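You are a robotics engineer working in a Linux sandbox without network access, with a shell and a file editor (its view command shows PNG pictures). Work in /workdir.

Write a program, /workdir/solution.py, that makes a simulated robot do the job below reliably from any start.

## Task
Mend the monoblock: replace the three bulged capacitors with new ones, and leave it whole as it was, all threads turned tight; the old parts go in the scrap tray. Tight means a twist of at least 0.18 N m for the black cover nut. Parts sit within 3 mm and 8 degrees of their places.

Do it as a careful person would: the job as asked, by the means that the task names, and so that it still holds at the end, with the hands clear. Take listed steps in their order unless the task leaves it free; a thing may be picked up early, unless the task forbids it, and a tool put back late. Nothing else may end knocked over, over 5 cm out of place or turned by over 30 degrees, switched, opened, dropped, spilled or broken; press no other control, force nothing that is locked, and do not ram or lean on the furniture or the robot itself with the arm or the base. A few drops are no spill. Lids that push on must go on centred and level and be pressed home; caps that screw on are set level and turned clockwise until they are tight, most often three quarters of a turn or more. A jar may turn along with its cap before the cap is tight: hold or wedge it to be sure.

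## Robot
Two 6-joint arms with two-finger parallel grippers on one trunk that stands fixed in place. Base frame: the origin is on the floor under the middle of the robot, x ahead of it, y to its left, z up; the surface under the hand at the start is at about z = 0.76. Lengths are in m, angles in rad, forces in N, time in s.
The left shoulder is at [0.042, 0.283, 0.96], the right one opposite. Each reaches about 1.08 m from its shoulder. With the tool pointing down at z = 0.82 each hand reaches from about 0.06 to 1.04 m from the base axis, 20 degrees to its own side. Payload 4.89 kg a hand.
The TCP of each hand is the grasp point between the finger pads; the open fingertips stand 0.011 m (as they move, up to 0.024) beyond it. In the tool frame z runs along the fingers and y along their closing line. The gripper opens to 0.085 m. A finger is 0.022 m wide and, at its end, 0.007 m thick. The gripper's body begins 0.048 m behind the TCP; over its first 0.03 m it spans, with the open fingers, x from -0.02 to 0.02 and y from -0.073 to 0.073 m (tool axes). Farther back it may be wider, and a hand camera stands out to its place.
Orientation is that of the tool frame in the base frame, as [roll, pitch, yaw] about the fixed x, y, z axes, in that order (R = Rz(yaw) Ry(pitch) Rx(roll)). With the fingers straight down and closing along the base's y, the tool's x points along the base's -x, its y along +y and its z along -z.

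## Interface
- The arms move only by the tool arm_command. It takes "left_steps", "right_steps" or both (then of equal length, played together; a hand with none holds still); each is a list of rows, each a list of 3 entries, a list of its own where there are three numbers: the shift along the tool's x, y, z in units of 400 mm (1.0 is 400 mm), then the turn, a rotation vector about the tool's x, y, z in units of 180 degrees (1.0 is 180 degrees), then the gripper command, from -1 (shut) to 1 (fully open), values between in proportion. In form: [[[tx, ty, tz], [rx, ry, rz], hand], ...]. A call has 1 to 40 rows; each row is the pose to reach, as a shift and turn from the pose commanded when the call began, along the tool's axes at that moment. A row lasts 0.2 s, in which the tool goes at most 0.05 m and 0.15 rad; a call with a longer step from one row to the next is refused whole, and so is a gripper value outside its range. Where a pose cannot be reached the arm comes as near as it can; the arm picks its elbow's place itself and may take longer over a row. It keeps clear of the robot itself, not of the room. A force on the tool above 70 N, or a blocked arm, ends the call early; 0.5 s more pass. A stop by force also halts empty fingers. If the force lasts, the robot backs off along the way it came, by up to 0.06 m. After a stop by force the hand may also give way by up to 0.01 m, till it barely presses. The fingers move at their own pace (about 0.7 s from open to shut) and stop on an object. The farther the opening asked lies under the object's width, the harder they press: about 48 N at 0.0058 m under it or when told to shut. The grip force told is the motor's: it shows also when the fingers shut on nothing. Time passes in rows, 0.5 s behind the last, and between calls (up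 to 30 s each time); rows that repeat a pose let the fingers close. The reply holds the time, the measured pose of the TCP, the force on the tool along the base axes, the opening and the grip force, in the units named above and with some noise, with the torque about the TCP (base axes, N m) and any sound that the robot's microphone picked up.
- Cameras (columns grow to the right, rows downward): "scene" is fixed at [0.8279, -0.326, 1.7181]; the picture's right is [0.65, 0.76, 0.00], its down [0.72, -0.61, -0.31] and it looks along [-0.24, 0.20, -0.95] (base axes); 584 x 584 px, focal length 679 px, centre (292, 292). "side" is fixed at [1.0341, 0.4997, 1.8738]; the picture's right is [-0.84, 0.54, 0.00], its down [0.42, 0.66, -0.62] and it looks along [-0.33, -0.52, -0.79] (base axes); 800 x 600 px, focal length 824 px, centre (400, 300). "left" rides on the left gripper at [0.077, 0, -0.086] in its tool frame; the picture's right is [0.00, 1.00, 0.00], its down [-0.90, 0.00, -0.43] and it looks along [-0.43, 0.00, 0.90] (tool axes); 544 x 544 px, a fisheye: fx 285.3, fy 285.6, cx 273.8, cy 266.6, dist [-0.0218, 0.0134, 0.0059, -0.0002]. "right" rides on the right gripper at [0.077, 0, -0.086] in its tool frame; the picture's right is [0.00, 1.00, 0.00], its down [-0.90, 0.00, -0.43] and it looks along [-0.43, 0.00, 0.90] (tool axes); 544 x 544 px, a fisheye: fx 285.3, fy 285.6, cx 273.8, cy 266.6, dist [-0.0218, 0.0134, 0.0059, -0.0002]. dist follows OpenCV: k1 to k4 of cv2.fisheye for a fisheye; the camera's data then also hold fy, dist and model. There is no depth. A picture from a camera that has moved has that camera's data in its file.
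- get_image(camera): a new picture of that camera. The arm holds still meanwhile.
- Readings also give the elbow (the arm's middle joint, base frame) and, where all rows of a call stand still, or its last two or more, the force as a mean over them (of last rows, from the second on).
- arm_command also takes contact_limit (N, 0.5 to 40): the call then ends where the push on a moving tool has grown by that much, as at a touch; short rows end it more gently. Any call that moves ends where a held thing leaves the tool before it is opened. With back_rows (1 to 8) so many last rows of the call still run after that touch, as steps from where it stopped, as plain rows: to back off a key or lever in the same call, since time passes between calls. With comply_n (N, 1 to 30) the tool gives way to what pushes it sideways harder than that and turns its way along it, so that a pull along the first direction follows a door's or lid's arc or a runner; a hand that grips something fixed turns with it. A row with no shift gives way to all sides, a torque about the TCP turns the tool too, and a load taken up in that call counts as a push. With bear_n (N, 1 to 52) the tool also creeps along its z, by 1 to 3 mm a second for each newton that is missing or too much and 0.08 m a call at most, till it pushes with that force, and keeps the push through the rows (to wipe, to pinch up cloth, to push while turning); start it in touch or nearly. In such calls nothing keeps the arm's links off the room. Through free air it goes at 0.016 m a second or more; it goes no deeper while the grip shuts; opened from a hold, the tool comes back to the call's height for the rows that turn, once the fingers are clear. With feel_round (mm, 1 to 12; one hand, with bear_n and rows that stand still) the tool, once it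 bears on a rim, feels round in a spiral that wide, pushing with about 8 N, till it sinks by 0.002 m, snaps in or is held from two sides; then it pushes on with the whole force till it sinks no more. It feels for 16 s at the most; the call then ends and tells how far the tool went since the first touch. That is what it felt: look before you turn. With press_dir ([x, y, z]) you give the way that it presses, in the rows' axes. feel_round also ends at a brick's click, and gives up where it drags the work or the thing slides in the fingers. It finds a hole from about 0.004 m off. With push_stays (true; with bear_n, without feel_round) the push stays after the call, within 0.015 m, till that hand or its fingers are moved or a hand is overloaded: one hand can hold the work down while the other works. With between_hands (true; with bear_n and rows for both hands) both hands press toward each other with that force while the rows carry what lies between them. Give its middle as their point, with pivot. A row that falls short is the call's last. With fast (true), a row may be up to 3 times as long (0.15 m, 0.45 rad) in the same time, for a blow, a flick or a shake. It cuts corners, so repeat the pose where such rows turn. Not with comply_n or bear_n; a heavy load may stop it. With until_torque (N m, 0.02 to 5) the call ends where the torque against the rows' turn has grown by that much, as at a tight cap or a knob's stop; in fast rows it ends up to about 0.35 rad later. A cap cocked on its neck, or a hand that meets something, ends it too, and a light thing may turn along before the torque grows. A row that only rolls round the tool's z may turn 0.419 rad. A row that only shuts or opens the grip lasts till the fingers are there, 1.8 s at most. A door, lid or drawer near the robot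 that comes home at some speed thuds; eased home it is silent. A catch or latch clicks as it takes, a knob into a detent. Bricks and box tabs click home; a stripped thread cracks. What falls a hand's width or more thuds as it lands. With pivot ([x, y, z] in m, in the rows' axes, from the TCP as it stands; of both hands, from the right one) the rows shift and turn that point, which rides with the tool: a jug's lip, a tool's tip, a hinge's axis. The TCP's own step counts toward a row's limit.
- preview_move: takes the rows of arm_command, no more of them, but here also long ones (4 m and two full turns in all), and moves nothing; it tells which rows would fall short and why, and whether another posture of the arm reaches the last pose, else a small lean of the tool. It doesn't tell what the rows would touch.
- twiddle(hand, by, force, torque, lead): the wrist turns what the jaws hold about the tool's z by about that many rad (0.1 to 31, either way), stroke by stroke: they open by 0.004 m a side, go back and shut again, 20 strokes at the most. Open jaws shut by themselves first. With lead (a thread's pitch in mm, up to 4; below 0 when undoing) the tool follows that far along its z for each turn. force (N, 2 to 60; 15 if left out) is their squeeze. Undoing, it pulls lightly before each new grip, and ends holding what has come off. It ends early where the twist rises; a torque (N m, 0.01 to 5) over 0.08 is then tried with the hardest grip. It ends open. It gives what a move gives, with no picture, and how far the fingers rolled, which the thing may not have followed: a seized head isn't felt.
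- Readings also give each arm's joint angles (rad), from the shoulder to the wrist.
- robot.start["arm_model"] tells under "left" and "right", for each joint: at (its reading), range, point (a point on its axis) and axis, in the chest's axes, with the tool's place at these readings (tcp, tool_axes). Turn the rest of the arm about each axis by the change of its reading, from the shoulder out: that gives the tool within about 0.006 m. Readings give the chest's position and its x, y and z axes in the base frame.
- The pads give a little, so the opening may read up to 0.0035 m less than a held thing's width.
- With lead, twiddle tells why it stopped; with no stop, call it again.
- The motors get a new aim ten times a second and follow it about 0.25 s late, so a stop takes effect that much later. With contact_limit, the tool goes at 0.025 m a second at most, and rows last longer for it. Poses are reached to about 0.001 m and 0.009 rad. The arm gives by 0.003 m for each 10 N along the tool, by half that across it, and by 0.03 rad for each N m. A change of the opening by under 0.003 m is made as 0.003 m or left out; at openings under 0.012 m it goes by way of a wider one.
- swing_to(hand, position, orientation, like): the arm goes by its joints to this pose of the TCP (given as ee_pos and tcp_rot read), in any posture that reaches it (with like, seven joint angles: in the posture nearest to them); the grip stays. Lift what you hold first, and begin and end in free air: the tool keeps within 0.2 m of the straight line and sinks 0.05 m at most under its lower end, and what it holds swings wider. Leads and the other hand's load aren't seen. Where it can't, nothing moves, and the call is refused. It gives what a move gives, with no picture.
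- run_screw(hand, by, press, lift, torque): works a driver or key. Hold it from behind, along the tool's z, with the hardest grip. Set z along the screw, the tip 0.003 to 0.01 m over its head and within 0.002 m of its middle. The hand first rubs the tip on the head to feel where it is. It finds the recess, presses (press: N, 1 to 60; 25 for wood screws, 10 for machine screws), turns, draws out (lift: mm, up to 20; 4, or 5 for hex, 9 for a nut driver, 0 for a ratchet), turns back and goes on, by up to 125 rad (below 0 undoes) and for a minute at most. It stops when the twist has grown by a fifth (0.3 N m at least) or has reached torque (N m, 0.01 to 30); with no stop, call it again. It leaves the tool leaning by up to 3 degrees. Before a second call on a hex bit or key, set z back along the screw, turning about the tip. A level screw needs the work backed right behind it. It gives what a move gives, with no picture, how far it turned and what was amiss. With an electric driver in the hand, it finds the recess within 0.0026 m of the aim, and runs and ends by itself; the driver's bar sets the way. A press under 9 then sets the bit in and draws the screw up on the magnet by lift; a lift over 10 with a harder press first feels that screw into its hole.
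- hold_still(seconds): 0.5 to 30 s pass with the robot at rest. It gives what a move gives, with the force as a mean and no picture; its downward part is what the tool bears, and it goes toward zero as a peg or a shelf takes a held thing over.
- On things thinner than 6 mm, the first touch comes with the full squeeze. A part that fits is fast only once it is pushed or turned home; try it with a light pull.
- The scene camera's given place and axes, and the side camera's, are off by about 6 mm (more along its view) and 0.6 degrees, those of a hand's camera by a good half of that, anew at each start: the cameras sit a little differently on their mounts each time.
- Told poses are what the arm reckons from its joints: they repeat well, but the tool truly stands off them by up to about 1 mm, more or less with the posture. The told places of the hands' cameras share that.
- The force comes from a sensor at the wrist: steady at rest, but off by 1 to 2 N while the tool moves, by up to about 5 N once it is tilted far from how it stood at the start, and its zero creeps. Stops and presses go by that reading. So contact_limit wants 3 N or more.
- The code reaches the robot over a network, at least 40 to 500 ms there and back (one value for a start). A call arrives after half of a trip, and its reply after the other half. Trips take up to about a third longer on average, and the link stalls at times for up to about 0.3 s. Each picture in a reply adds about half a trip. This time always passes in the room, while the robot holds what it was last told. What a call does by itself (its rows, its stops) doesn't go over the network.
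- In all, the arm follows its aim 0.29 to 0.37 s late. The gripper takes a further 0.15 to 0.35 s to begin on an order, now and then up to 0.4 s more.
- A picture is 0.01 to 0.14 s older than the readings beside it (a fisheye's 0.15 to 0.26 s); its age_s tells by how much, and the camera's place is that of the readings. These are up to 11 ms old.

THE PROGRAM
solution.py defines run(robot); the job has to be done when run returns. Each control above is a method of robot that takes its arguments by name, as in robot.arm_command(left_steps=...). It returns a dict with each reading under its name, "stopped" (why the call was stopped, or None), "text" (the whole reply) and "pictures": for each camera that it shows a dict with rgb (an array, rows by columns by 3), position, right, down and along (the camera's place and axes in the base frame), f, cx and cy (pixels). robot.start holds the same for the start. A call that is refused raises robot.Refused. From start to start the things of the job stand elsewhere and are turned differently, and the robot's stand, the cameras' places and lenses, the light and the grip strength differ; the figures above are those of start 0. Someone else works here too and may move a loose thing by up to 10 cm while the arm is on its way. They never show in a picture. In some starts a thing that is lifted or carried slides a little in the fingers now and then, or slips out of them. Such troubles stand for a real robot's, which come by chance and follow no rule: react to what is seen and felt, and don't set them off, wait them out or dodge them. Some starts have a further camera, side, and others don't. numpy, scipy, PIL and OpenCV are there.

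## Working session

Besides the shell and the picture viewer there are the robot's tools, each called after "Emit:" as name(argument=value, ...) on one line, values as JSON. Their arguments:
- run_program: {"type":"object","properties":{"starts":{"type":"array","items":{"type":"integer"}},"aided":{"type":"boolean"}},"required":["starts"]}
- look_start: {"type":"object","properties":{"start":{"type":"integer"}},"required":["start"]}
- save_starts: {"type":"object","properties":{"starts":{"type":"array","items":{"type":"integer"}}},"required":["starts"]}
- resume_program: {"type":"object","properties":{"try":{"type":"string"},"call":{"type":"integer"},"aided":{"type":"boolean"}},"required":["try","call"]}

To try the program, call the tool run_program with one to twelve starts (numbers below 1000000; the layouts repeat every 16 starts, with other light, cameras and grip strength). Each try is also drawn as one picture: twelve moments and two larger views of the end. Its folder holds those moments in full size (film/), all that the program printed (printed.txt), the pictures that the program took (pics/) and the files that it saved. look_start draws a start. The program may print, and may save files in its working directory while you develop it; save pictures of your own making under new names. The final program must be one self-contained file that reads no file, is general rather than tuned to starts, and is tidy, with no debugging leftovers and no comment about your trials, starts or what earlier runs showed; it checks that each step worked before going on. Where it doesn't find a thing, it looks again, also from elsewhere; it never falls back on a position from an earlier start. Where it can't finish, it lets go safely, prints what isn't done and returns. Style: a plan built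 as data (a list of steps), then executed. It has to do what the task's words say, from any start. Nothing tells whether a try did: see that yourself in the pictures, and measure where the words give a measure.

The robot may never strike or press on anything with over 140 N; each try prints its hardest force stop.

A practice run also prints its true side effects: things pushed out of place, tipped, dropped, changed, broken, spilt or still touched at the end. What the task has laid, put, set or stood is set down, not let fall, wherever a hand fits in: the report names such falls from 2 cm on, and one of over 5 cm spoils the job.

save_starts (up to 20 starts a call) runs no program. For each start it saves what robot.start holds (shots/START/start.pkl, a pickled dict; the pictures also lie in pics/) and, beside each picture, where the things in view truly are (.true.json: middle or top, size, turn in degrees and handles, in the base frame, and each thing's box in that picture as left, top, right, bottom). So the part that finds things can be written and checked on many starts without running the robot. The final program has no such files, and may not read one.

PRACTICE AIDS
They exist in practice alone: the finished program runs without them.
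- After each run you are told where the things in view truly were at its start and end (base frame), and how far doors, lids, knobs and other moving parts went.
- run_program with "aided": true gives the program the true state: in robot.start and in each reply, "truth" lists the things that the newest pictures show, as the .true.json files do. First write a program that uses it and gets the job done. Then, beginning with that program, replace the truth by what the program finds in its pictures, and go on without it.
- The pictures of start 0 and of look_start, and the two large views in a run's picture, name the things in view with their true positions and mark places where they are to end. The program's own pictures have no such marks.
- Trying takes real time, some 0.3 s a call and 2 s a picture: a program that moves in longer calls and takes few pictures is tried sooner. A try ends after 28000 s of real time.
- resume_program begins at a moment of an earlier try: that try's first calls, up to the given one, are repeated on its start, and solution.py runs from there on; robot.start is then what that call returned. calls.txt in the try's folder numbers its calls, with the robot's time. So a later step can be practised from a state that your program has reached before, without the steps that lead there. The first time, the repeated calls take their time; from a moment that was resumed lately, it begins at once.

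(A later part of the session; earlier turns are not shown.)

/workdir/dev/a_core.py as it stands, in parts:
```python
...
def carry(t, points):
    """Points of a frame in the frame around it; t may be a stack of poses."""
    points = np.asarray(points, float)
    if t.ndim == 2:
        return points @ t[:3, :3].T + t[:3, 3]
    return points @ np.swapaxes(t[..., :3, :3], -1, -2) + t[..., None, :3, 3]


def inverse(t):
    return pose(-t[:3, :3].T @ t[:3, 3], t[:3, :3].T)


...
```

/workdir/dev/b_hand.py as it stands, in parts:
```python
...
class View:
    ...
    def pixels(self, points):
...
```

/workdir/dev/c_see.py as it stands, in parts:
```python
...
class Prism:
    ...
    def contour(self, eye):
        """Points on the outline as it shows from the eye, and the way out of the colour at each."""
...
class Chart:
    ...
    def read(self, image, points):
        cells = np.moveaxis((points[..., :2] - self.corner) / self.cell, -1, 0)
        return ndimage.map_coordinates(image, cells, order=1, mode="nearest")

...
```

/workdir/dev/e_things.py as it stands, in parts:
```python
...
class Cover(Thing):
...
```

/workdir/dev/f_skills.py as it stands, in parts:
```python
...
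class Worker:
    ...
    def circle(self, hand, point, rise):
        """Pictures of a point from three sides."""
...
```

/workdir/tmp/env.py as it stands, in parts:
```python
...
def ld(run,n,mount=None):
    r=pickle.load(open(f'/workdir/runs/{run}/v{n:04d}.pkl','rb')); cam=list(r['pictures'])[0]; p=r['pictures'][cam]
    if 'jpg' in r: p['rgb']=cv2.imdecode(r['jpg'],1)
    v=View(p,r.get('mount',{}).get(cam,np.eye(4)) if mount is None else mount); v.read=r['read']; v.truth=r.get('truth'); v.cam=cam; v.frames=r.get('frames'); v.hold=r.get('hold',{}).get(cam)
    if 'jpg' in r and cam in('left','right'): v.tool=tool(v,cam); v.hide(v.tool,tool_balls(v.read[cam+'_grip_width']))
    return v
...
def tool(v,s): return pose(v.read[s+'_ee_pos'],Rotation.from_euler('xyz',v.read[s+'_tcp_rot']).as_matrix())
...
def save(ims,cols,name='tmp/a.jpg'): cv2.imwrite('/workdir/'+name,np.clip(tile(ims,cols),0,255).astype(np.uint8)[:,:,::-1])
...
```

Emit:
run_program(starts=[102,105,72,74,76,77,78,79,84,107], aided=true)

```text
start 102: the program ran to its end; ended at 1472 s after 755 calls; force stops 0; side effects: none; picture: runs/034_start102/film.png
truly, at the start (base frame, m): finned cover middle [0.738, -0.01, 0.835], turned -90.0 degrees; new capacitor middle [0.633, -0.151, 0.784], turned -80.0 degrees; new capacitor middle [0.636, -0.23, 0.784], turned 5.0 degrees; new capacitor middle [0.629, 0.007, 0.784], turned 45.0 degrees; black cover nut middle [0.738, 0.073, 0.855], turned -90.0 degrees; black cover nut middle [0.738, -0.093, 0.855], turned -90.0 degrees; scrap tray top [0.746, -0.342, 0.776], turned -64.0 degrees; monoblock chassis middle [0.738, -0.007, 0.813], turned -90.0 degrees; teal job board middle [0.708, -0.03, 0.772], turned -90.0 degrees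; scrap tray middle [0.746, -0.342, 0.784], turned -64.0 degrees; cross screwdriver middle [0.94, 0.19, 0.775], turned -6.0 degrees; flat screwdriver middle [0.95, 0.135, 0.775], turned 5.0 degrees
truly, at the end (base frame, m): finned cover middle [0.736, -0.011, 0.835], turned -90.0 degrees; new capacitor middle [0.759, -0.01, 0.805], turned -90.0 degrees; new capacitor middle [0.759, 0.031, 0.806], turned -90.0 degrees; new capacitor middle [0.759, -0.053, 0.808], turned -90.0 degrees; black cover nut middle [0.738, 0.073, 0.855], turned 106.0 degrees; black cover nut middle [0.737, -0.093, 0.855], turned 69.0 degrees; bulged capacitor middle [0.714, -0.386, 0.789], turned -155.0 degrees; bulged capacitor middle [0.767, -0.304, 0.789], turned -151.0 degrees; bulged capacitor middle [0.738, -0.346, 0.794], turned -154.0 degrees; scrap tray top [0.746, -0.342, 0.776], turned -64.0 degrees; scrap tray middle [0.746, -0.342, 0.784], turned -64.0 degrees
LEFT 0 t 1472.2

start 105: the program ran to its end; ended at 1414 s after 835 calls; force stops 0; side effects: none; picture: runs/034_start105/film.png
truly, at the start (base frame, m): finned cover middle [0.688, -0.06, 0.835], turned -90.0 degrees; new capacitor middle [0.767, -0.327, 0.785], turned 175.0 degrees; new capacitor middle [0.793, -0.14, 0.772], turned 122.0 degrees; new capacitor middle [0.678, -0.29, 0.784], turned -17.0 degrees; black cover nut middle [0.688, 0.023, 0.855], turned -90.0 degrees; black cover nut middle [0.688, -0.143, 0.855], turned -90.0 degrees; scrap tray top [0.647, -0.373, 0.776], turned -91.0 degrees; scrap tray middle [0.647, -0.373, 0.784], turned -91.0 degrees; monoblock chassis middle [0.688, -0.057, 0.813], turned -90.0 degrees; teal job board middle [0.658, -0.08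, 0.772], turned -90.0 degrees; sponge middle [0.85, -0.37, 0.776]; cross screwdriver middle [0.89, 0.14, 0.775], turned -6.0 degrees; flat screwdriver middle [0.9, 0.085, 0.775], turned 5.0 degrees; insulating tape middle [0.84, -0.1, 0.769], turned -90.0 degrees; pliers middle [0.89, -0.008, 0.768], turned -10.0 degrees
truly, at the end (base frame, m): finned cover middle [0.692, -0.059, 0.835], turned -91.0 degrees; new capacitor middle [0.714, -0.017, 0.805], turned -91.0 degrees; new capacitor middle [0.712, -0.101, 0.806], turned -91.0 degrees; new capacitor middle [0.713, -0.059, 0.805], turned -91.0 degrees; black cover nut middle [0.693, 0.024, 0.855], turned 15.0 degrees; black cover nut middle [0.689, -0.142, 0.855], turned 67.0 degrees; bulged capacitor middle [0.695, -0.351, 0.789], turned 179.0 degrees; bulged capacitor middle [0.604, -0.346, 0.789], turned 179.0 degrees; bulged capacitor middle [0.647, -0.347, 0.789], turned 179.0 degrees; scrap tray top [0.648, -0.373, 0.776], turned -91.0 degrees; scrap tray middle [0.648, -0.373, 0.784], turned -91.0 degrees
put the cover back: the cover does not go down into its place
LEFT 0 t 1413.6

start 72: the program ran to its end; ended at 1404 s after 814 calls; force stops 0; side effects: none; picture: runs/034_start72/film.png
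truly, at the start (base frame, m): finned cover middle [0.788, -0.06, 0.835], turned -90.0 degrees; new capacitor middle [0.711, -0.192, 0.784], turned 91.0 degrees; new capacitor middle [0.896, -0.021, 0.772], turned -106.0 degrees; new capacitor middle [0.696, -0.273, 0.785], turned 13.0 degrees; black cover nut middle [0.788, 0.023, 0.855], turned -90.0 degrees; black cover nut middle [0.788, -0.143, 0.855], turned -90.0 degrees; scrap tray top [0.773, -0.392, 0.776], turned -90.0 degrees; scrap tray middle [0.773, -0.392, 0.784], turned -90.0 degrees; sponge middle [0.95, -0.37, 0.776]; monoblock chassis middle [0.788, -0.057, 0.813], turned -90.0 degrees
truly, at the end (base frame, m): finned cover middle [0.787, -0.061, 0.835], turned -90.0 degrees; new capacitor middle [0.81, -0.019, 0.806], turned -90.0 degrees; new capacitor middle [0.81, -0.103, 0.806], turned -90.0 degrees; new capacitor middle [0.81, -0.061, 0.805], turned -90.0 degrees; black cover nut middle [0.787, 0.022, 0.855], turned 128.0 degrees; black cover nut middle [0.788, -0.144, 0.855], turned 25.0 degrees; bulged capacitor middle [0.733, -0.393, 0.794], turned 180.0 degrees; bulged capacitor middle [0.809, -0.367, 0.789], turned -180.0 degrees; bulged capacitor middle [0.772, -0.367, 0.789], turned -180.0 degrees; scrap tray top [0.773, -0.393, 0.776], turned -90.0 degrees; scrap tray middle [0.773, -0.393, 0.784], turned -90.0 degrees
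fit a new capacitor: the new capacitor slipped out of the fingers
LEFT 0 t 1404.4

start 74: the program ran to its end; ended at 1345 s after 795 calls; force stops 0; side effects: none; picture: runs/034_start74/film.png
truly, at the start (base frame, m): finned cover middle [0.738, -0.06, 0.835], turned -90.0 degrees; new capacitor middle [0.637, -0.039, 0.785], turned -63.0 degrees; new capacitor middle [0.623, -0.124, 0.785], turned 50.0 degrees; new capacitor middle [0.825, -0.244, 0.784], turned 91.0 degrees; black cover nut middle [0.738, 0.023, 0.855], turned -90.0 degrees; black cover nut middle [0.738, -0.143, 0.855], turned -90.0 degrees; scrap tray top [0.723, -0.392, 0.776], turned -90.0 degrees; monoblock chassis middle [0.738, -0.057, 0.813], turned -90.0 degrees; teal job board middle [0.708, -0.08, 0.772], turned -90.0 degrees; scrap tray middle [0.723, -0.392, 0.784], turned -90.0 degrees
truly, at the end (base frame, m): finned cover middle [0.738, -0.06, 0.835], turned -90.0 degrees; new capacitor middle [0.76, -0.103, 0.805], turned -90.0 degrees; new capacitor middle [0.76, -0.061, 0.805], turned -90.0 degrees; new capacitor middle [0.76, -0.018, 0.806], turned -90.0 degrees; black cover nut middle [0.738, 0.023, 0.855], turned 151.0 degrees; black cover nut middle [0.738, -0.143, 0.855], turned 32.0 degrees; bulged capacitor middle [0.673, -0.384, 0.789], turned -179.0 degrees; bulged capacitor middle [0.718, -0.367, 0.789], turned 1.0 degrees; bulged capacitor middle [0.77, -0.368, 0.789], turned -180.0 degrees; scrap tray top [0.723, -0.392, 0.776], turned -90.0 degrees; scrap tray middle [0.723, -0.392, 0.784], turned -90.0 degrees
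LEFT 0 t 1345.4

start 76: the program ran to its end; ended at 1452 s after 848 calls; force stops 0; side effects: none; picture: runs/034_start76/film.png
truly, at the start (base frame, m): finned cover middle [0.788, -0.01, 0.835], turned -90.0 degrees; new capacitor middle [0.897, 0.027, 0.772], turned 77.0 degrees; new capacitor middle [0.661, -0.083, 0.784], turned 60.0 degrees; new capacitor middle [0.747, -0.159, 0.784], turned -63.0 degrees; black cover nut middle [0.788, 0.073, 0.855], turned -90.0 degrees; black cover nut middle [0.788, -0.093, 0.855], turned -90.0 degrees; scrap tray top [0.773, -0.342, 0.776], turned -90.0 degrees; scrap tray middle [0.773, -0.342, 0.784], turned -90.0 degrees; monoblock chassis middle [0.788, -0.007, 0.813], turned -90.0 degrees; teal job board middle [0.758, -0.03, 0.772], turned -90.0 degrees
truly, at the end (base frame, m): finned cover middle [0.789, -0.01, 0.835], turned -90.0 degrees; new capacitor middle [0.811, -0.052, 0.806], turned -90.0 degrees; new capacitor middle [0.811, 0.032, 0.806], turned -90.0 degrees; new capacitor middle [0.811, -0.01, 0.806], turned -90.0 degrees; black cover nut middle [0.79, 0.073, 0.855], turned 107.0 degrees; black cover nut middle [0.789, -0.093, 0.855], turned -43.0 degrees; bulged capacitor middle [0.824, -0.359, 0.789], turned -168.0 degrees; bulged capacitor middle [0.719, -0.363, 0.788], turned 160.0 degrees; bulged capacitor middle [0.772, -0.343, 0.794], turned 180.0 degrees; scrap tray top [0.773, -0.342, 0.776], turned -90.0 degrees; scrap tray middle [0.773, -0.342, 0.784], turned -90.0 degrees
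LEFT 0 t 1452.4

start 77: the program ran to its end; ended at 1283 s after 723 calls; force stops 0; side effects: none; picture: runs/034_start77/film.png
truly, at the start (base frame, m): finned cover middle [0.788, -0.01, 0.835], turned -90.0 degrees; new capacitor middle [0.886, 0.026, 0.772], turned 1.0 degrees; new capacitor middle [0.689, -0.155, 0.784], turned 68.0 degrees; new capacitor middle [0.808, -0.246, 0.796], turned -94.0 degrees; black cover nut middle [0.788, 0.073, 0.855], turned -90.0 degrees; black cover nut middle [0.788, -0.093, 0.855], turned -90.0 degrees; scrap tray top [0.773, -0.342, 0.776], turned -90.0 degrees; scrap tray middle [0.773, -0.342, 0.784], turned -90.0 degrees; monoblock chassis middle [0.788, -0.007, 0.813], turned -90.0 degrees; teal job board middle [0.758, -0.03, 0.772], turned -90.0 degrees
truly, at the end (base frame, m): finned cover middle [0.789, -0.011, 0.835], turned -90.0 degrees; new capacitor middle [0.811, -0.053, 0.805], turned -90.0 degrees; new capacitor middle [0.811, -0.01, 0.805], turned -90.0 degrees; new capacitor middle [0.811, 0.032, 0.806], turned -90.0 degrees; black cover nut middle [0.789, 0.073, 0.855], turned 103.0 degrees; black cover nut middle [0.789, -0.093, 0.855], turned 169.0 degrees; bulged capacitor middle [0.821, -0.342, 0.794], turned 180.0 degrees; bulged capacitor middle [0.756, -0.321, 0.789], turned 159.0 degrees; bulged capacitor middle [0.726, -0.354, 0.794], turned 180.0 degrees; scrap tray top [0.773, -0.342, 0.776], turned -90.0 degrees; scrap tray middle [0.773, -0.342, 0.784], turned -90.0 degrees
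LEFT 0 t 1282.7

start 78: the program ran to its end; ended at 1554 s after 817 calls; force stops 0; side effects: none; picture: runs/034_start78/film.png
truly, at the start (base frame, m): finned cover middle [0.788, -0.06, 0.835], turned -90.0 degrees; new capacitor middle [0.832, -0.184, 0.785], turned 52.0 degrees; new capacitor middle [0.845, -0.282, 0.785], turned 158.0 degrees; new capacitor middle [0.896, 0.012, 0.772], turned 160.0 degrees; black cover nut middle [0.788, 0.023, 0.855], turned -90.0 degrees; black cover nut middle [0.788, -0.143, 0.855], turned -90.0 degrees; scrap tray top [0.773, -0.392, 0.776], turned -90.0 degrees; monoblock chassis middle [0.788, -0.057, 0.813], turned -90.0 degrees; teal job board middle [0.758, -0.08, 0.772], turned -90.0 degrees
truly, at the end (base frame, m): finned cover middle [0.788, -0.059, 0.835], turned -90.0 degrees; new capacitor middle [0.81, -0.018, 0.805], turned -90.0 degrees; new capacitor middle [0.81, -0.102, 0.805], turned -90.0 degrees; black cover nut middle [0.789, 0.023, 0.855], turned 99.0 degrees; black cover nut middle [0.788, -0.143, 0.855], turned 68.0 degrees; bulged capacitor middle [0.808, -0.37, 0.789], turned -177.0 degrees; bulged capacitor middle [0.733, -0.366, 0.789], turned -180.0 degrees; bulged capacitor middle [0.767, -0.414, 0.792], turned -168.0 degrees; scrap tray top [0.773, -0.392, 0.776], turned -90.0 degrees; scrap tray middle [0.773, -0.392, 0.784], turned -90.0 degrees
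LEFT 0 t 1553.5

start 79: the program ran to its end; ended at 738 s after 377 calls; force stops 0; side effects: none; picture: runs/034_start79/film.png
truly, at the start (base frame, m): finned cover middle [0.738, -0.01, 0.835], turned -90.0 degrees; new capacitor middle [0.779, 0.152, 0.785], turned -40.0 degrees; new capacitor middle [0.621, -0.05, 0.785], turned 23.0 degrees; new capacitor middle [0.601, -0.219, 0.784], turned 81.0 degrees; black cover nut middle [0.738, 0.073, 0.855], turned -90.0 degrees; black cover nut middle [0.738, -0.093, 0.855], turned -90.0 degrees; scrap tray top [0.724, -0.327, 0.776], turned 91.0 degrees; scrap tray middle [0.724, -0.327, 0.784], turned 91.0 degrees; monoblock chassis middle [0.738, -0.007, 0.813], turned -90.0 degrees; teal job board middle [0.708, -0.03, 0.772], turned -90.0 degrees; cross screwdriver middle [0.94, 0.19, 0.775], turned -6.0 degrees; flat screwdriver middle [0.95, 0.135, 0.775], turned 5.0 degrees; steel parts dish middle [0.92, 0.37, 0.781], turned -90.0 degrees; sponge middle [0.9, -0.32, 0.776]; pliers middle [0.94, 0.042, 0.768], turned -10.0 degrees; block battery middle [0.87, -0.152, 0.768], turned -80.0 degrees
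truly, at the end (base frame, m): finned cover middle [0.738, -0.01, 0.835], turned -90.0 degrees; new capacitor middle [0.779, 0.152, 0.785], turned -40.0 degrees; new capacitor middle [0.621, -0.05, 0.785], turned 23.0 degrees; new capacitor middle [0.601, -0.219, 0.784], turned 81.0 degrees; black cover nut middle [0.847, 0.328, 0.772], turned -143.0 degrees; black cover nut middle [0.667, 0.24, 0.779], turned -57.0 degrees; scrap tray top [0.724, -0.327, 0.776], turned 91.0 degrees; steel parts dish middle [0.92, 0.37, 0.781], turned -90.0 degrees; cross screwdriver middle [0.94, 0.19, 0.775], turned -6.0 degrees; steel cup middle [0.89, 0.51, 0.785], turned -90.0 degrees; flat screwdriver middle [0.95, 0.135, 0.775], turned 5.0 degrees; old timer board middle [1.075, 0.2, 0.764], turned -65.0 degrees; capacitor middle [1.135, 0.335, 0.779], turned -90.0 degrees; capacitor middle [1.135, 0.395, 0.782], turned -90.0 degrees; capacitor middle [1.135, 0.275, 0.775], turned -90.0 degrees; pliers middle [0.94, 0.042, 0.768], turned -10.0 degrees
truly, parts that move: power strip switch turns from -13 (shut) to 13 (open) degrees: -13 at the start, -13 to -13 on the way, -13 at the end
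unscrew a cover nut: the cover nut slipped out of the fingers
unscrew a cover nut: the cover nut lies where the hands cannot take it
unscrew a cover nut: the cover nut lies where the hands cannot take it
unscrew a cover nut: the cover nut is not to be seen
unscrew a cover nut: the cover nut is not to be seen
unscrew a cover nut: the cover nut lies where the hands cannot take it
LEFT 14 t 737.5

start 84: the program ran to its end; ended at 1480 s after 834 calls; force stops 0; side effects: none; picture: runs/034_start84/film.png
truly, at the start (base frame, m): finned cover middle [0.838, -0.01, 0.835], turned -90.0 degrees; new capacitor middle [0.732, -0.106, 0.784], turned 112.0 degrees; new capacitor middle [0.709, -0.171, 0.784], turned 89.0 degrees; new capacitor middle [0.899, -0.144, 0.784], turned 29.0 degrees; black cover nut middle [0.838, 0.073, 0.855], turned -90.0 degrees; black cover nut middle [0.838, -0.093, 0.855], turned -90.0 degrees; scrap tray top [0.823, -0.342, 0.776], turned -90.0 degrees; scrap tray middle [0.823, -0.342, 0.784], turned -90.0 degrees; monoblock chassis middle [0.838, -0.007, 0.813], turned -90.0 degrees; teal job board middle [0.808, -0.03, 0.772], turned -90.0 degrees
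truly, at the end (base frame, m): finned cover middle [0.839, -0.01, 0.835], turned -91.0 degrees; new capacitor middle [0.86, -0.052, 0.807], turned -91.0 degrees; new capacitor middle [0.861, 0.031, 0.806], turned -91.0 degrees; new capacitor middle [0.86, -0.011, 0.805], turned -91.0 degrees; black cover nut middle [0.84, 0.073, 0.855], turned -130.0 degrees; black cover nut middle [0.837, -0.093, 0.855], turned 124.0 degrees; bulged capacitor middle [0.871, -0.343, 0.794], turned 180.0 degrees; bulged capacitor middle [0.797, -0.316, 0.788], turned -180.0 degrees; bulged capacitor middle [0.812, -0.365, 0.789], turned 173.0 degrees; scrap tray top [0.823, -0.342, 0.776], turned -90.0 degrees
LEFT 0 t 1479.8

start 107: the program ran to its end; ended at 1718 s after 919 calls; force stops 0; side effects: none; picture: runs/034_start107/film.png
truly, at the start (base frame, m): finned cover middle [0.888, -0.11, 0.835], turned -90.0 degrees; new capacitor middle [0.986, -0.2, 0.778], turned -106.0 degrees; new capacitor middle [0.779, -0.14, 0.784], turned -10.0 degrees; new capacitor middle [0.787, -0.297, 0.784], turned 14.0 degrees; black cover nut middle [0.888, -0.027, 0.855], turned -90.0 degrees; black cover nut middle [0.888, -0.193, 0.855], turned -90.0 degrees; scrap tray top [0.873, -0.442, 0.776], turned -90.0 degrees; scrap tray middle [0.873, -0.442, 0.784], turned -90.0 degrees
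truly, at the end (base frame, m): finned cover middle [0.886, -0.11, 0.835], turned -90.0 degrees; new capacitor middle [0.909, -0.152, 0.806], turned -90.0 degrees; new capacitor middle [0.909, -0.11, 0.805], turned -90.0 degrees; new capacitor middle [0.909, -0.068, 0.806], turned -90.0 degrees; black cover nut middle [0.887, -0.027, 0.855], turned -46.0 degrees; black cover nut middle [0.887, -0.193, 0.855], turned 30.0 degrees; bulged capacitor middle [0.92, -0.422, 0.789], turned 177.0 degrees; bulged capacitor middle [0.84, -0.416, 0.789], turned -180.0 degrees; bulged capacitor middle [0.874, -0.468, 0.789], turned -180.0 degrees; scrap tray top [0.873, -0.442, 0.776], turned -90.0 degrees
LEFT 0 t 1717.5
```

```bash
cd /workdir; cp final_v1.py solution.py; grep -nE '^==|^!!' runs/034_start79/log.txt | cut -c1-160; n=$(grep -n 'slipped' runs/034_start79/log.txt | head -1 | cut -d: -f1); sed -n "$((n-14)),$((n+40))p" runs/034_start79/log.txt | grep -v '\] pic' | cut -c1-180
```

```text
1:== step 0 find the monoblock call 0 wall 0
6:== step 1 look the bench over call 4 wall 5
41:== step 2 unscrew a cover nut call 38 wall 192
110:== step 3 unscrew a cover nut call 94 wall 358
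165:!! unscrew a cover nut: the cover nut slipped out of the fingers
220:!! unscrew a cover nut: the cover nut lies where the hands cannot take it
251:!! unscrew a cover nut: the cover nut lies where the hands cannot take it
303:!! unscrew a cover nut: the cover nut is not to be seen
361:!! unscrew a cover nut: the cover nut is not to be seen
413:!! unscrew a cover nut: the cover nut lies where the hands cannot take it
417:!! LEFT 14 t 737.5
   [129] 253.8 L n14 0.7384 0.0728 0.8808 y3.009 F -0.3 -0.2 0.5 Tz 0.0 w 0.0332 0.0  
   [130] 255.7 L n1 0.7384 0.0724 0.8809 y3.018 F 0.2 0.2 0.4 Tz 0.01 w 0.0237 23.1  
   [131] 259.3 L n14 0.7384 0.0724 0.8818 y2.336 F 0.7 -3.1 0.2 Tz -0.03 w 0.0232 22.0  
   [132] 260.6 L n3 0.7384 0.0724 0.8818 y2.337 F 2.5 -3.5 -5.5 Tz 0.01 w 0.0232 22.8  
   [133] 261.5 L n1 0.7384 0.0724 0.8818 y2.334 F 0.3 -0.2 0.0 Tz 0.02 w 0.0232 22.3  
   holds_fast -> True 
   [134] 262.8 L n1 0.7385 0.0734 0.8818 y2.334 F 0.5 -0.4 0.1 Tz 0.01 w 0.0336 0.0  
   [135] 266.2 L n14 0.7386 0.0730 0.8813 y3.009 F -0.1 -0.3 0.9 Tz -0.02 w 0.0336 0.1  
   [136] 268.2 L n1 0.7384 0.0724 0.8813 y3.018 F -0.1 0.1 0.5 Tz -0.02 w 0.0237 22.9  
   [137] 271.7 L n14 0.7384 0.0728 0.8822 y2.332 F -0.2 -0.5 1.0 Tz 0.0 w 0.0237 22.8  
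   [138] 273.0 L n3 0.7382 0.0726 0.8852 y2.332 F -0.1 0.2 -0.2 Tz -0.01 w 0.0237 23.3  
   holds_fast -> False 
   [139] 274.2 L n3 0.7382 0.0727 0.8968 y2.330 F 0.3 -0.4 -0.1 Tz -0.02 w 0.0237 23.2 {'contact_limit': 15} 
   [140] 276.8 L n13 0.7006 0.2551 0.9050 y2.938 F 0.2 -0.5 0.6 Tz 0.0 w 0.0168 0.0  ['heard: thud', 'stopped in row 8 (left hand): the held thing left the tool; the commanded pose
!! unscrew a cover nut: the cover nut slipped out of the fingers
   [141] 277.7 L n1 0.7006 0.2551 0.9051 y2.940 F 0.4 -0.3 0.5 Tz 0.0 w 0.0168 0.1  
   [142] 278.9 L n1 0.7006 0.2551 0.9051 y2.940 F 0.3 -0.3 0.5 Tz 0.0 w 0.0248 0.0  
   [143] 280.8 L n6 0.7007 0.2552 0.9347 y2.940 F 0.2 -0.1 -0.6 Tz -0.02 w 0.0248 0.1 {'contact_limit': 15} 
   [144] 289.6 L n40 0.7011 0.2550 0.9511 y-2.254 F 0.1 0.3 0.1 Tz -0.01 w 0.0848 0.2  
   [146] 291.6 L n6 0.7012 0.2550 0.9510 y-0.246 F 0.0 -0.1 0.4 Tz -0.01 w 0.0848 0.0  
   [148] 293.5 L n6 0.7014 0.2550 0.9509 y1.751 F 0.0 0.1 0.2 Tz -0.03 w 0.0848 0.0  
   [150] 301.1 L n6 0.8408 0.3309 0.8358 y1.887 F -0.2 0.0 0.5 Tz -0.01 w 0.0848 0.0  
   [152] 303.0 L n6 0.8413 0.3307 0.8358 y-0.116 F 0.3 -0.2 0.2 Tz -0.01 w 0.0848 0.1  
   [154] 305.0 L n6 0.8413 0.3306 0.8357 y-2.112 F 0.3 0.2 0.5 Tz 0.0 w 0.0848 0.1  
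   [156] 312.5 L n5 0.8501 0.1772 0.9230 y-2.299 F 0.4 -0.2 0.6 Tz -0.01 w 0.0848 0.1  
   [158] 314.5 L n6 0.8502 0.1771 0.9228 y-0.299 F 0.2 -0.1 0.3 Tz -0.02 w 0.0848 0.0  
   [160] 316.4 L n6 0.8502 0.1774 0.9228 y1.700 F -0.1 -0.1 0.2 Tz -0.02 w 0.0848 0.0  
   [162] 323.9 L n6 0.7012 0.2550 1.0210 y1.744 F 0.8 -0.1 0.4 Tz -0.02 w 0.0848 0.1  
   [164] 325.9 L n6 0.7010 0.2549 1.0210 y-0.250 F 0.5 -0.2 0.4 Tz -0.01 w 0.0848 0.2  
   [166] 327.9 L n6 0.7009 0.2549 1.0209 y-2.250 F -0.2 -0.1 0.6 Tz -0.02 w 0.0848 0.1  
   [168] 335.9 L n7 0.8438 0.3323 0.8390 y-2.114 F -0.3 -0.4 0.5 Tz -0.01 w 0.0848 0.2  
   [170] 337.9 L n6 0.8439 0.3322 0.8391 y-0.114 F 0.2 -0.4 1.0 Tz -0.01 w 0.0848 0.0  
   [172] 339.9 L n6 0.8439 0.3321 0.8390 y1.892 F -0.1 -0.1 0.4 Tz 0.0 w 0.0848 0.0  
   [174] 347.3 L n6 0.8537 0.1728 0.9229 y1.702 F 0.3 0.1 0.0 Tz -0.01 w 0.0848 0.1  
   [176] 349.3 L n6 0.8540 0.1732 0.9228 y-0.301 F -0.3 -0.5 0.7 Tz -0.01 w 0.0848 0.0  
   [178] 351.3 L n6 0.8540 0.1730 0.9232 y-2.297 F 0.6 0.0 0.1 Tz -0.02 w 0.0848 0.0  
   [180] 359.2 L n7 0.7004 0.2554 1.0908 y-2.253 F 0.2 -0.1 0.5 Tz -0.02 w 0.0848 0.1  
```

```bash
cd /workdir; n=$(grep -n 'does not go down' runs/034_start105/log.txt | head -1 | cut -d: -f1); sed -n "$((n-62)),$((n+4))p" runs/034_start105/log.txt | cut -c1-200
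```

```text
   [610] 1014.2 L n3 0.7101 -0.0609 0.8956 y1.559 F -0.7 -0.7 -0.3 Tz -0.05 w 0.0197 0.0  
== step 13 put the cover back call 610 wall 1365
   [611] 1016.2 L n3 0.6890 -0.0609 0.8928 y1.338 F -0.8 -0.9 -0.3 Tz -0.03 w 0.0853 0.0  
   [612] pic left
   [613] 1018.2 L n6 0.6892 -0.0610 0.8924 y-0.662 F -0.7 -0.7 0.0 Tz -0.04 w 0.0853 0.1  
   [614] pic left
   [615] 1020.1 L n6 0.6891 -0.0609 0.8926 y-2.662 F -0.3 -0.9 -0.4 Tz -0.03 w 0.0853 0.1  
   [616] pic left
   locate left chassis<0.6884 -0.0603 0.7707 y-0.1 z[-0. -0.  1.]> [0.    0.    0.022] ->  
   [617] 1022.6 L n7 0.6707 0.1897 0.8683 y-2.369 F -0.8 -0.5 -0.1 Tz -0.03 w 0.0853 0.1  
   [618] pic left
   [619] 1024.5 L n6 0.6706 0.1898 0.8684 y-0.369 F -1.0 -1.0 -0.2 Tz -0.04 w 0.0853 0.1  
   [620] pic left
   [621] 1026.5 L n6 0.6708 0.1898 0.8682 y1.627 F -0.9 -0.4 0.1 Tz -0.04 w 0.0853 0.1  
   [622] pic left
   locate left cover<0.6694 0.1890 0.7716 y-90.1 z[ 0. -0.  1.]> ->  
   choose (left right) cover<0.6694 0.1890 0.7716 y-90.1 z[ 0. -0.  1.]> arr10 -> (left <0.0000 0.0000 0.0750 y-90.0 z[ 0.  0. -1.]> 0.0250) cpu 0.0
   [623] 1030.7 L n16 0.6696 0.1883 0.8863 y-0.013 F -0.8 -0.6 -0.2 Tz -0.03 w 0.0249 0.1  
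   [624] pic left
   sight cover<0.6694 0.1890 0.7716 y-90.1 z[ 0. -0.  1.]> -> <0.6693 0.1893 0.7716 y-90.0 z[ 0. -0.  1.]> m0.97
   [625] 1032.2 L n2 0.6696 0.1884 0.8687 y-0.011 F -1.0 -0.6 -0.2 Tz -0.02 w 0.0249 0.0 {'contact_limit': 5} 
   [626] 1033.2 L n2 0.6692 0.1898 0.8683 y-0.011 F -0.8 -0.9 0.0 Tz -0.03 w 0.0249 0.0  
   [627] 1034.3 L n2 0.6688 0.1887 0.8684 y-0.011 F -0.8 -0.8 -0.2 Tz -0.03 w 0.0249 0.2  
   [628] 1035.3 L n2 0.6698 0.1886 0.8684 y-0.011 F -1.1 -0.6 0.1 Tz -0.04 w 0.0249 0.0  
   [629] 1037.5 L n8 0.6697 0.1889 0.8469 y-0.011 F -1.0 -0.6 0.2 Tz -0.04 w 0.0249 0.1 {'contact_limit': 4.0} 
   [630] 1038.8 L n1 0.6697 0.1891 0.8469 y-0.008 F -0.7 -0.2 1.2 Tz 0.09 w 0.0119 40.8  
   [631] 1042.8 L n17 0.6697 0.1892 0.9116 y-0.011 F -0.8 -0.7 -3.5 Tz -0.05 w 0.0119 40.9 {'contact_limit': 15} 
   [632] 1047.2 L n18 0.6869 -0.0605 0.9443 y1.562 F -1.0 -0.5 -3.3 Tz -0.04 w 0.0119 40.7  
   [633] pic left
   hold cover match 0.44 shift [-1.85 -0.03  1.22] turn [-0.   -2.76 -0.01]
   [634] 1048.1 L n1 0.6862 -0.0582 0.9447 y1.562 F -0.5 -0.7 -2.8 Tz -0.05 w 0.0119 40.3  
   [635] 1049.2 L n2 0.6864 -0.0584 0.9348 y1.563 F -1.0 -0.7 -2.6 Tz -0.02 w 0.0119 40.3 {'contact_limit': 5} 
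   [636] 1050.2 L n2 0.6878 -0.0579 0.9348 y1.563 F -0.6 -0.8 -2.9 Tz -0.02 w 0.0119 40.6  
   [637] 1051.2 L n2 0.6879 -0.0580 0.9357 y1.563 F -0.6 -0.5 -3.1 Tz -0.02 w 0.0119 40.7  
   [638] 1052.3 L n2 0.6885 -0.0572 0.9356 y1.563 F -0.6 -0.6 -3.5 Tz -0.03 w 0.0119 40.7  
   [639] 1059.8 L n40 0.6885 -0.0574 0.8874 y1.563 F -0.9 -0.7 -3.0 Tz -0.02 w 0.0119 41.0 {'contact_limit': 3.0} ["stopped in row 35 (left hand): the force on the tool changed by as much as was asked
   lower left <0.6884 -0.0603 0.8007 y-0.1 z[-0. -0.  1.]> 0.0530 -> 0.0102 
   [640] 1060.8 L n2 0.6887 -0.0574 0.9471 y1.563 F -0.5 -0.6 -3.6 Tz -0.03 w 0.0119 40.3  
   [641] 1061.9 L n2 0.6886 -0.0575 0.9467 y1.563 F -0.6 -0.3 -3.4 Tz -0.04 w 0.0119 40.7  
   [642] pic left
   hold cover match 0.49 shift [-0.28 -0.03  0.54] turn [-0.   -0.74 -0.01]
   [643] 1062.8 L n1 0.6885 -0.0574 0.9467 y1.562 F -0.8 -0.7 -3.3 Tz -0.04 w 0.0119 40.9  
   [644] 1064.1 L n3 0.6889 -0.0575 0.9362 y1.562 F -0.8 -0.5 -3.2 Tz -0.02 w 0.0119 40.5 {'contact_limit': 5} 
   [645] 1065.1 L n2 0.6881 -0.0572 0.9352 y1.562 F -0.7 -0.9 -3.5 Tz -0.02 w 0.0119 41.2  
   [646] 1066.2 L n2 0.6887 -0.0561 0.9362 y1.562 F -0.9 -0.4 -3.4 Tz -0.02 w 0.0119 41.0  
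   [647] 1067.2 L n2 0.6883 -0.0570 0.9361 y1.562 F -0.5 -0.6 -3.5 Tz -0.03 w 0.0119 40.2  
   [648] 1074.5 L n40 0.6882 -0.0574 0.8888 y1.563 F -0.5 -0.6 -2.7 Tz -0.01 w 0.0119 40.9 {'contact_limit': 3.0} ["stopped in row 34 (left hand): the force on the tool changed by as much as was asked
   lower left <0.6884 -0.0603 0.8007 y-0.1 z[-0. -0.  1.]> 0.0530 -> 0.0110 
   [649] 1082.5 L n3 0.6892 -0.0584 0.8827 y1.547 F 1.5 0.7 -1.9 Tz 0.03 w 0.0119 40.8 {'bear_n': 10, 'feel_round': 4} ['the left tool went since the first touch: [0.0009, -0.0009, -0.0039]', 'stopped
   [650] 1083.5 L n2 0.6887 -0.0588 0.9469 y1.543 F -0.4 -0.9 -3.5 Tz -0.06 w 0.0119 40.8  
   [651] 1084.6 L n2 0.6884 -0.0574 0.9471 y1.561 F -0.6 -0.6 -3.3 Tz -0.04 w 0.0119 40.3  
   [652] pic left
   hold cover match 0.50 shift [-1.26 -0.12  0.76] turn [-0.   -0.98 -0.03]
   [653] 1085.5 L n1 0.6883 -0.0573 0.9468 y1.561 F -0.7 -0.6 -3.5 Tz -0.04 w 0.0119 40.8  
   [654] 1086.8 L n3 0.6887 -0.0578 0.9364 y1.561 F -0.6 -0.5 -3.0 Tz -0.02 w 0.0119 40.8 {'contact_limit': 5} 
   [655] 1087.8 L n2 0.6876 -0.0572 0.9365 y1.561 F -0.4 -0.6 -3.1 Tz -0.02 w 0.0119 40.5  
   [656] 1088.9 L n2 0.6893 -0.0567 0.9362 y1.561 F -0.6 -0.5 -3.2 Tz -0.03 w 0.0119 41.1  
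   [657] 1089.9 L n2 0.6893 -0.0567 0.9363 y1.561 F -0.6 -0.5 -3.2 Tz -0.03 w 0.0119 40.5  
   [658] 1096.6 L n40 0.6897 -0.0568 0.8942 y1.559 F 0.3 0.2 -3.0 Tz -0.14 w 0.0119 40.9 {'contact_limit': 3.0} ["stopped in row 31 (left hand): the force on the tool changed by as much as was asked; 
   lower left <0.6884 -0.0603 0.8007 y-0.1 z[-0. -0.  1.]> 0.0530 -> 0.0157 
   [659] 1105.2 L n3 0.6904 -0.0563 0.8822 y1.550 F -1.1 -1.4 -2.1 Tz -0.09 w 0.0119 41.1 {'bear_n': 10, 'feel_round': 4} ['the left tool went since the first touch: [0.0011, 0.0007, -0.0027]', 'stopp
   [660] 1106.2 L n2 0.6906 -0.0560 0.9479 y1.552 F -0.5 0.1 -3.9 Tz -0.03 w 0.0119 40.9  
!! put the cover back: the cover does not go down into its place
   [661] 1110.9 L n19 0.6721 0.1906 0.8694 y0.004 F -0.6 -0.3 -2.8 Tz -0.04 w 0.0119 41.4  
   [662] pic left
   hold cover match 0.78 shift [-0.35  0.11  2.39] turn [0.01 0.3  0.01]
   [663] 1111.9 L n1 0.6716 0.1897 0.8693 y0.004 F -0.7 -0.5 -2.8 Tz -0.04 w 0.0119 41.5  
```

```bash
cd /workdir; sed -n 205,252p runs/034_start79/log.txt | grep -v '\] pic' | cut -c1-180; cat > tmp/t41.py <<'E'
exec(open('/workdir/tmp/env.py').read())
ims=[ld('034_start79',n).rgb for n in (151,153,155)]
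for n in (633,642,662):
    v=ld('034_start105',n); im=v.rgb.copy()
    fr=v.tool@v.hold
    for u in v.pixels(carry(fr,Cover.looks[0].contour(carry(inverse(fr),v.eye))[0])): cv2.circle(im,(int(u[0]),int(u[1])),1,(255,255,0),-1)
    ims.append(im)
save(ims,3)
E
python3 tmp/t41.py
```

```text
   [180] 359.2 L n7 0.7004 0.2554 1.0908 y-2.253 F 0.2 -0.1 0.5 Tz -0.02 w 0.0848 0.1  
   [182] 361.2 L n6 0.7009 0.2552 1.0908 y-0.254 F 0.1 -0.2 0.6 Tz -0.02 w 0.0848 0.0  
   [184] 363.2 L n6 0.7010 0.2553 1.0908 y1.754 F 0.2 0.0 0.3 Tz -0.02 w 0.0848 0.1  
   [186] 371.7 L n8 0.8435 0.3317 0.8405 y1.889 F -0.1 -0.1 0.7 Tz -0.01 w 0.0848 0.1  
   [188] 373.7 L n6 0.8434 0.3314 0.8406 y-0.112 F 0.1 0.6 0.6 Tz -0.03 w 0.0848 0.2  
   [190] 375.6 L n6 0.8434 0.3313 0.8404 y-2.116 F 0.2 -0.3 0.3 Tz -0.02 w 0.0848 0.0  
   locate left cover nut<0.8521 0.3214 0.7720 y7.8 z[-0.61  0.8  -0.02]> ->  
   choose cover nut<0.8521 0.3214 0.7720 y7.8 z[-0.61  0.8  -0.02]> arr264 arr264 -> None cpu 0.0
   choose cover nut<0.8521 0.3214 0.7720 y7.8 z[-0.61  0.8  -0.02]> arr264 arr264 -> None cpu 0.0
!! unscrew a cover nut: the cover nut lies where the hands cannot take it
   [192] 382.6 L n1 0.8433 0.3313 0.8405 y-2.114 F 0.4 0.2 0.5 Tz -0.02 w 0.0848 0.0  
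   [193] 383.5 L n1 0.8433 0.3313 0.8404 y-2.114 F 0.2 -0.5 0.6 Tz -0.02 w 0.0848 0.1  
   [194] 385.4 L n6 0.8436 0.3313 0.8703 y-2.114 F 0.3 0.0 -0.1 Tz -0.03 w 0.0848 0.0 {'contact_limit': 15} 
   [195] 386.5 L n2 0.8441 0.3325 0.8397 y-2.114 F 0.1 0.3 1.1 Tz -0.02 w 0.0848 0.1  
   [197] 388.5 L n6 0.8442 0.3324 0.8399 y-0.112 F 0.2 0.3 0.7 Tz -0.01 w 0.0848 0.1  
   [199] 390.5 L n6 0.8442 0.3326 0.8401 y1.889 F 0.3 0.2 0.8 Tz -0.03 w 0.0848 0.0  
   [201] 398.3 L n6 0.8549 0.1720 0.9231 y1.702 F 0.1 0.1 0.1 Tz -0.02 w 0.0848 0.0  
   [203] 400.3 L n6 0.8548 0.1718 0.9235 y-0.302 F 0.3 0.0 0.8 Tz -0.02 w 0.0848 0.1  
   [205] 402.2 L n6 0.8547 0.1721 0.9229 y-2.308 F 0.3 -0.2 0.1 Tz -0.01 w 0.0848 0.1  
   [207] 409.6 L n5 0.8437 0.3324 0.9017 y-2.114 F 0.4 -0.3 0.5 Tz -0.02 w 0.0848 0.1  
   [209] 411.6 L n6 0.8438 0.3327 0.9016 y-0.112 F -0.1 0.1 0.6 Tz -0.03 w 0.0848 0.0  
   [211] 413.5 L n6 0.8438 0.3327 0.9014 y1.890 F -0.1 0.3 0.6 Tz -0.02 w 0.0848 0.1  
   [213] 420.7 L n3 0.8439 0.3316 0.8402 y1.889 F -0.2 0.2 0.5 Tz -0.02 w 0.0848 0.2  
   [215] 422.7 L n6 0.8440 0.3319 0.8405 y-0.110 F 0.1 -0.1 0.7 Tz -0.01 w 0.0848 0.0  
   [217] 424.7 L n6 0.8441 0.3320 0.8405 y-2.112 F 0.6 0.2 0.7 Tz -0.02 w 0.0848 0.1  
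   locate left cover nut<0.8522 0.3213 0.7722 y-133.2 z[-0.6   0.8  -0.02]> ->  
   choose cover nut<0.8522 0.3213 0.7722 y-133.2 z[-0.6   0.8  -0.02]> arr264 arr264 -> None cpu 0.0
   choose cover nut<0.8522 0.3213 0.7722 y-133.2 z[-0.6   0.8  -0.02]> arr264 arr264 -> None cpu 0.0
!! unscrew a cover nut: the cover nut lies where the hands cannot take it
   [219] 431.7 L n1 0.8441 0.3320 0.8405 y-2.110 F 0.3 -0.1 0.9 Tz -0.02 w 0.0848 0.0  Traceback (most recent call last):
  File "/workdir/tmp/t41.py", line 5, in <module>
    fr=v.tool@v.hold
       ~~~~~~^~~~~~~
ValueError: setting an array element with a sequence. The requested array has an inhomogeneous shape after 1 dimensions. The detected shape was (2,) + inhomogeneous part.
```

View /workdir/tmp/a.jpg

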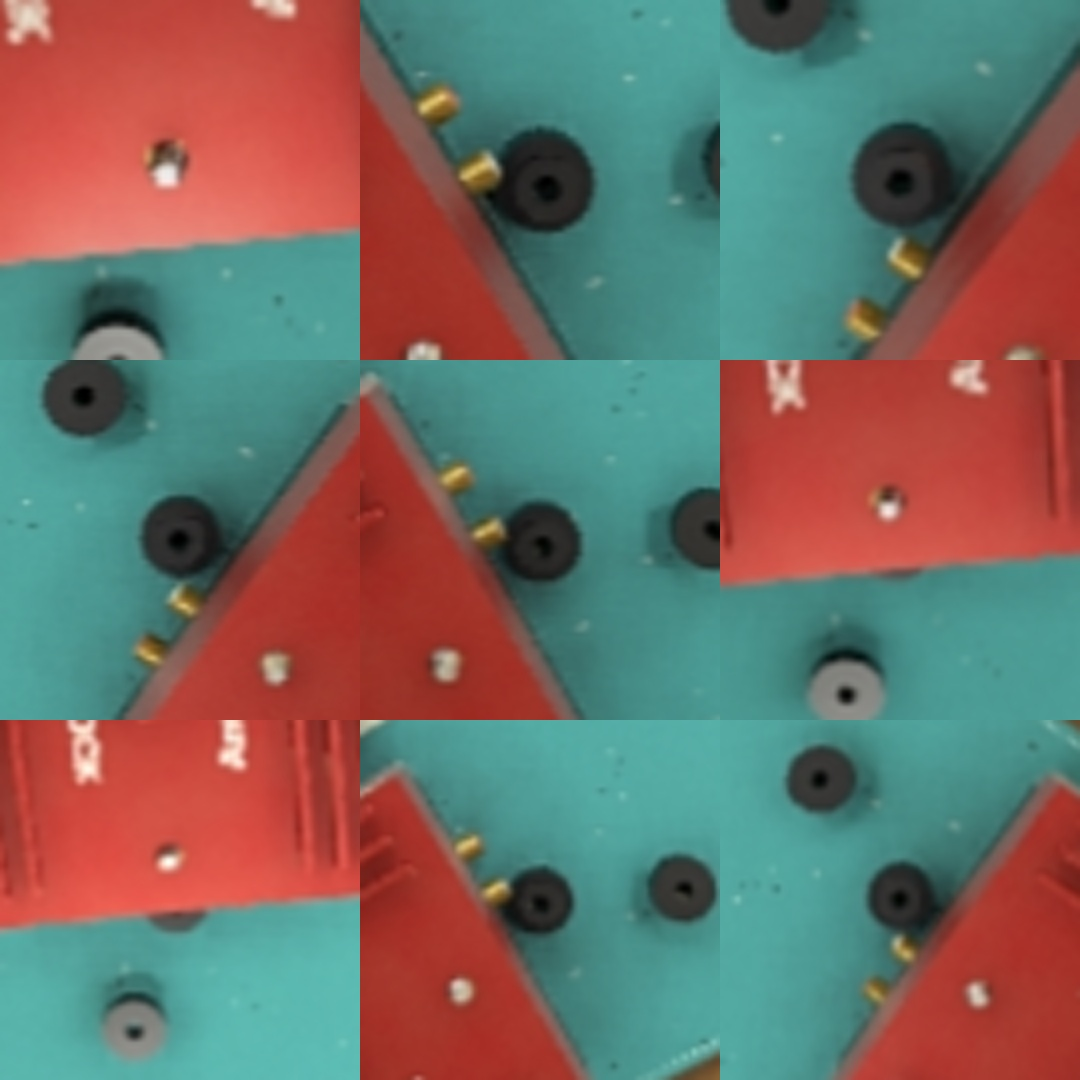

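```bash
cd /workdir; sed -i 's/v.tool@v.hold/v.tool@v.hold[1]/' tmp/t41.py; python3 tmp/t41.py
```

```text
(no output)
```

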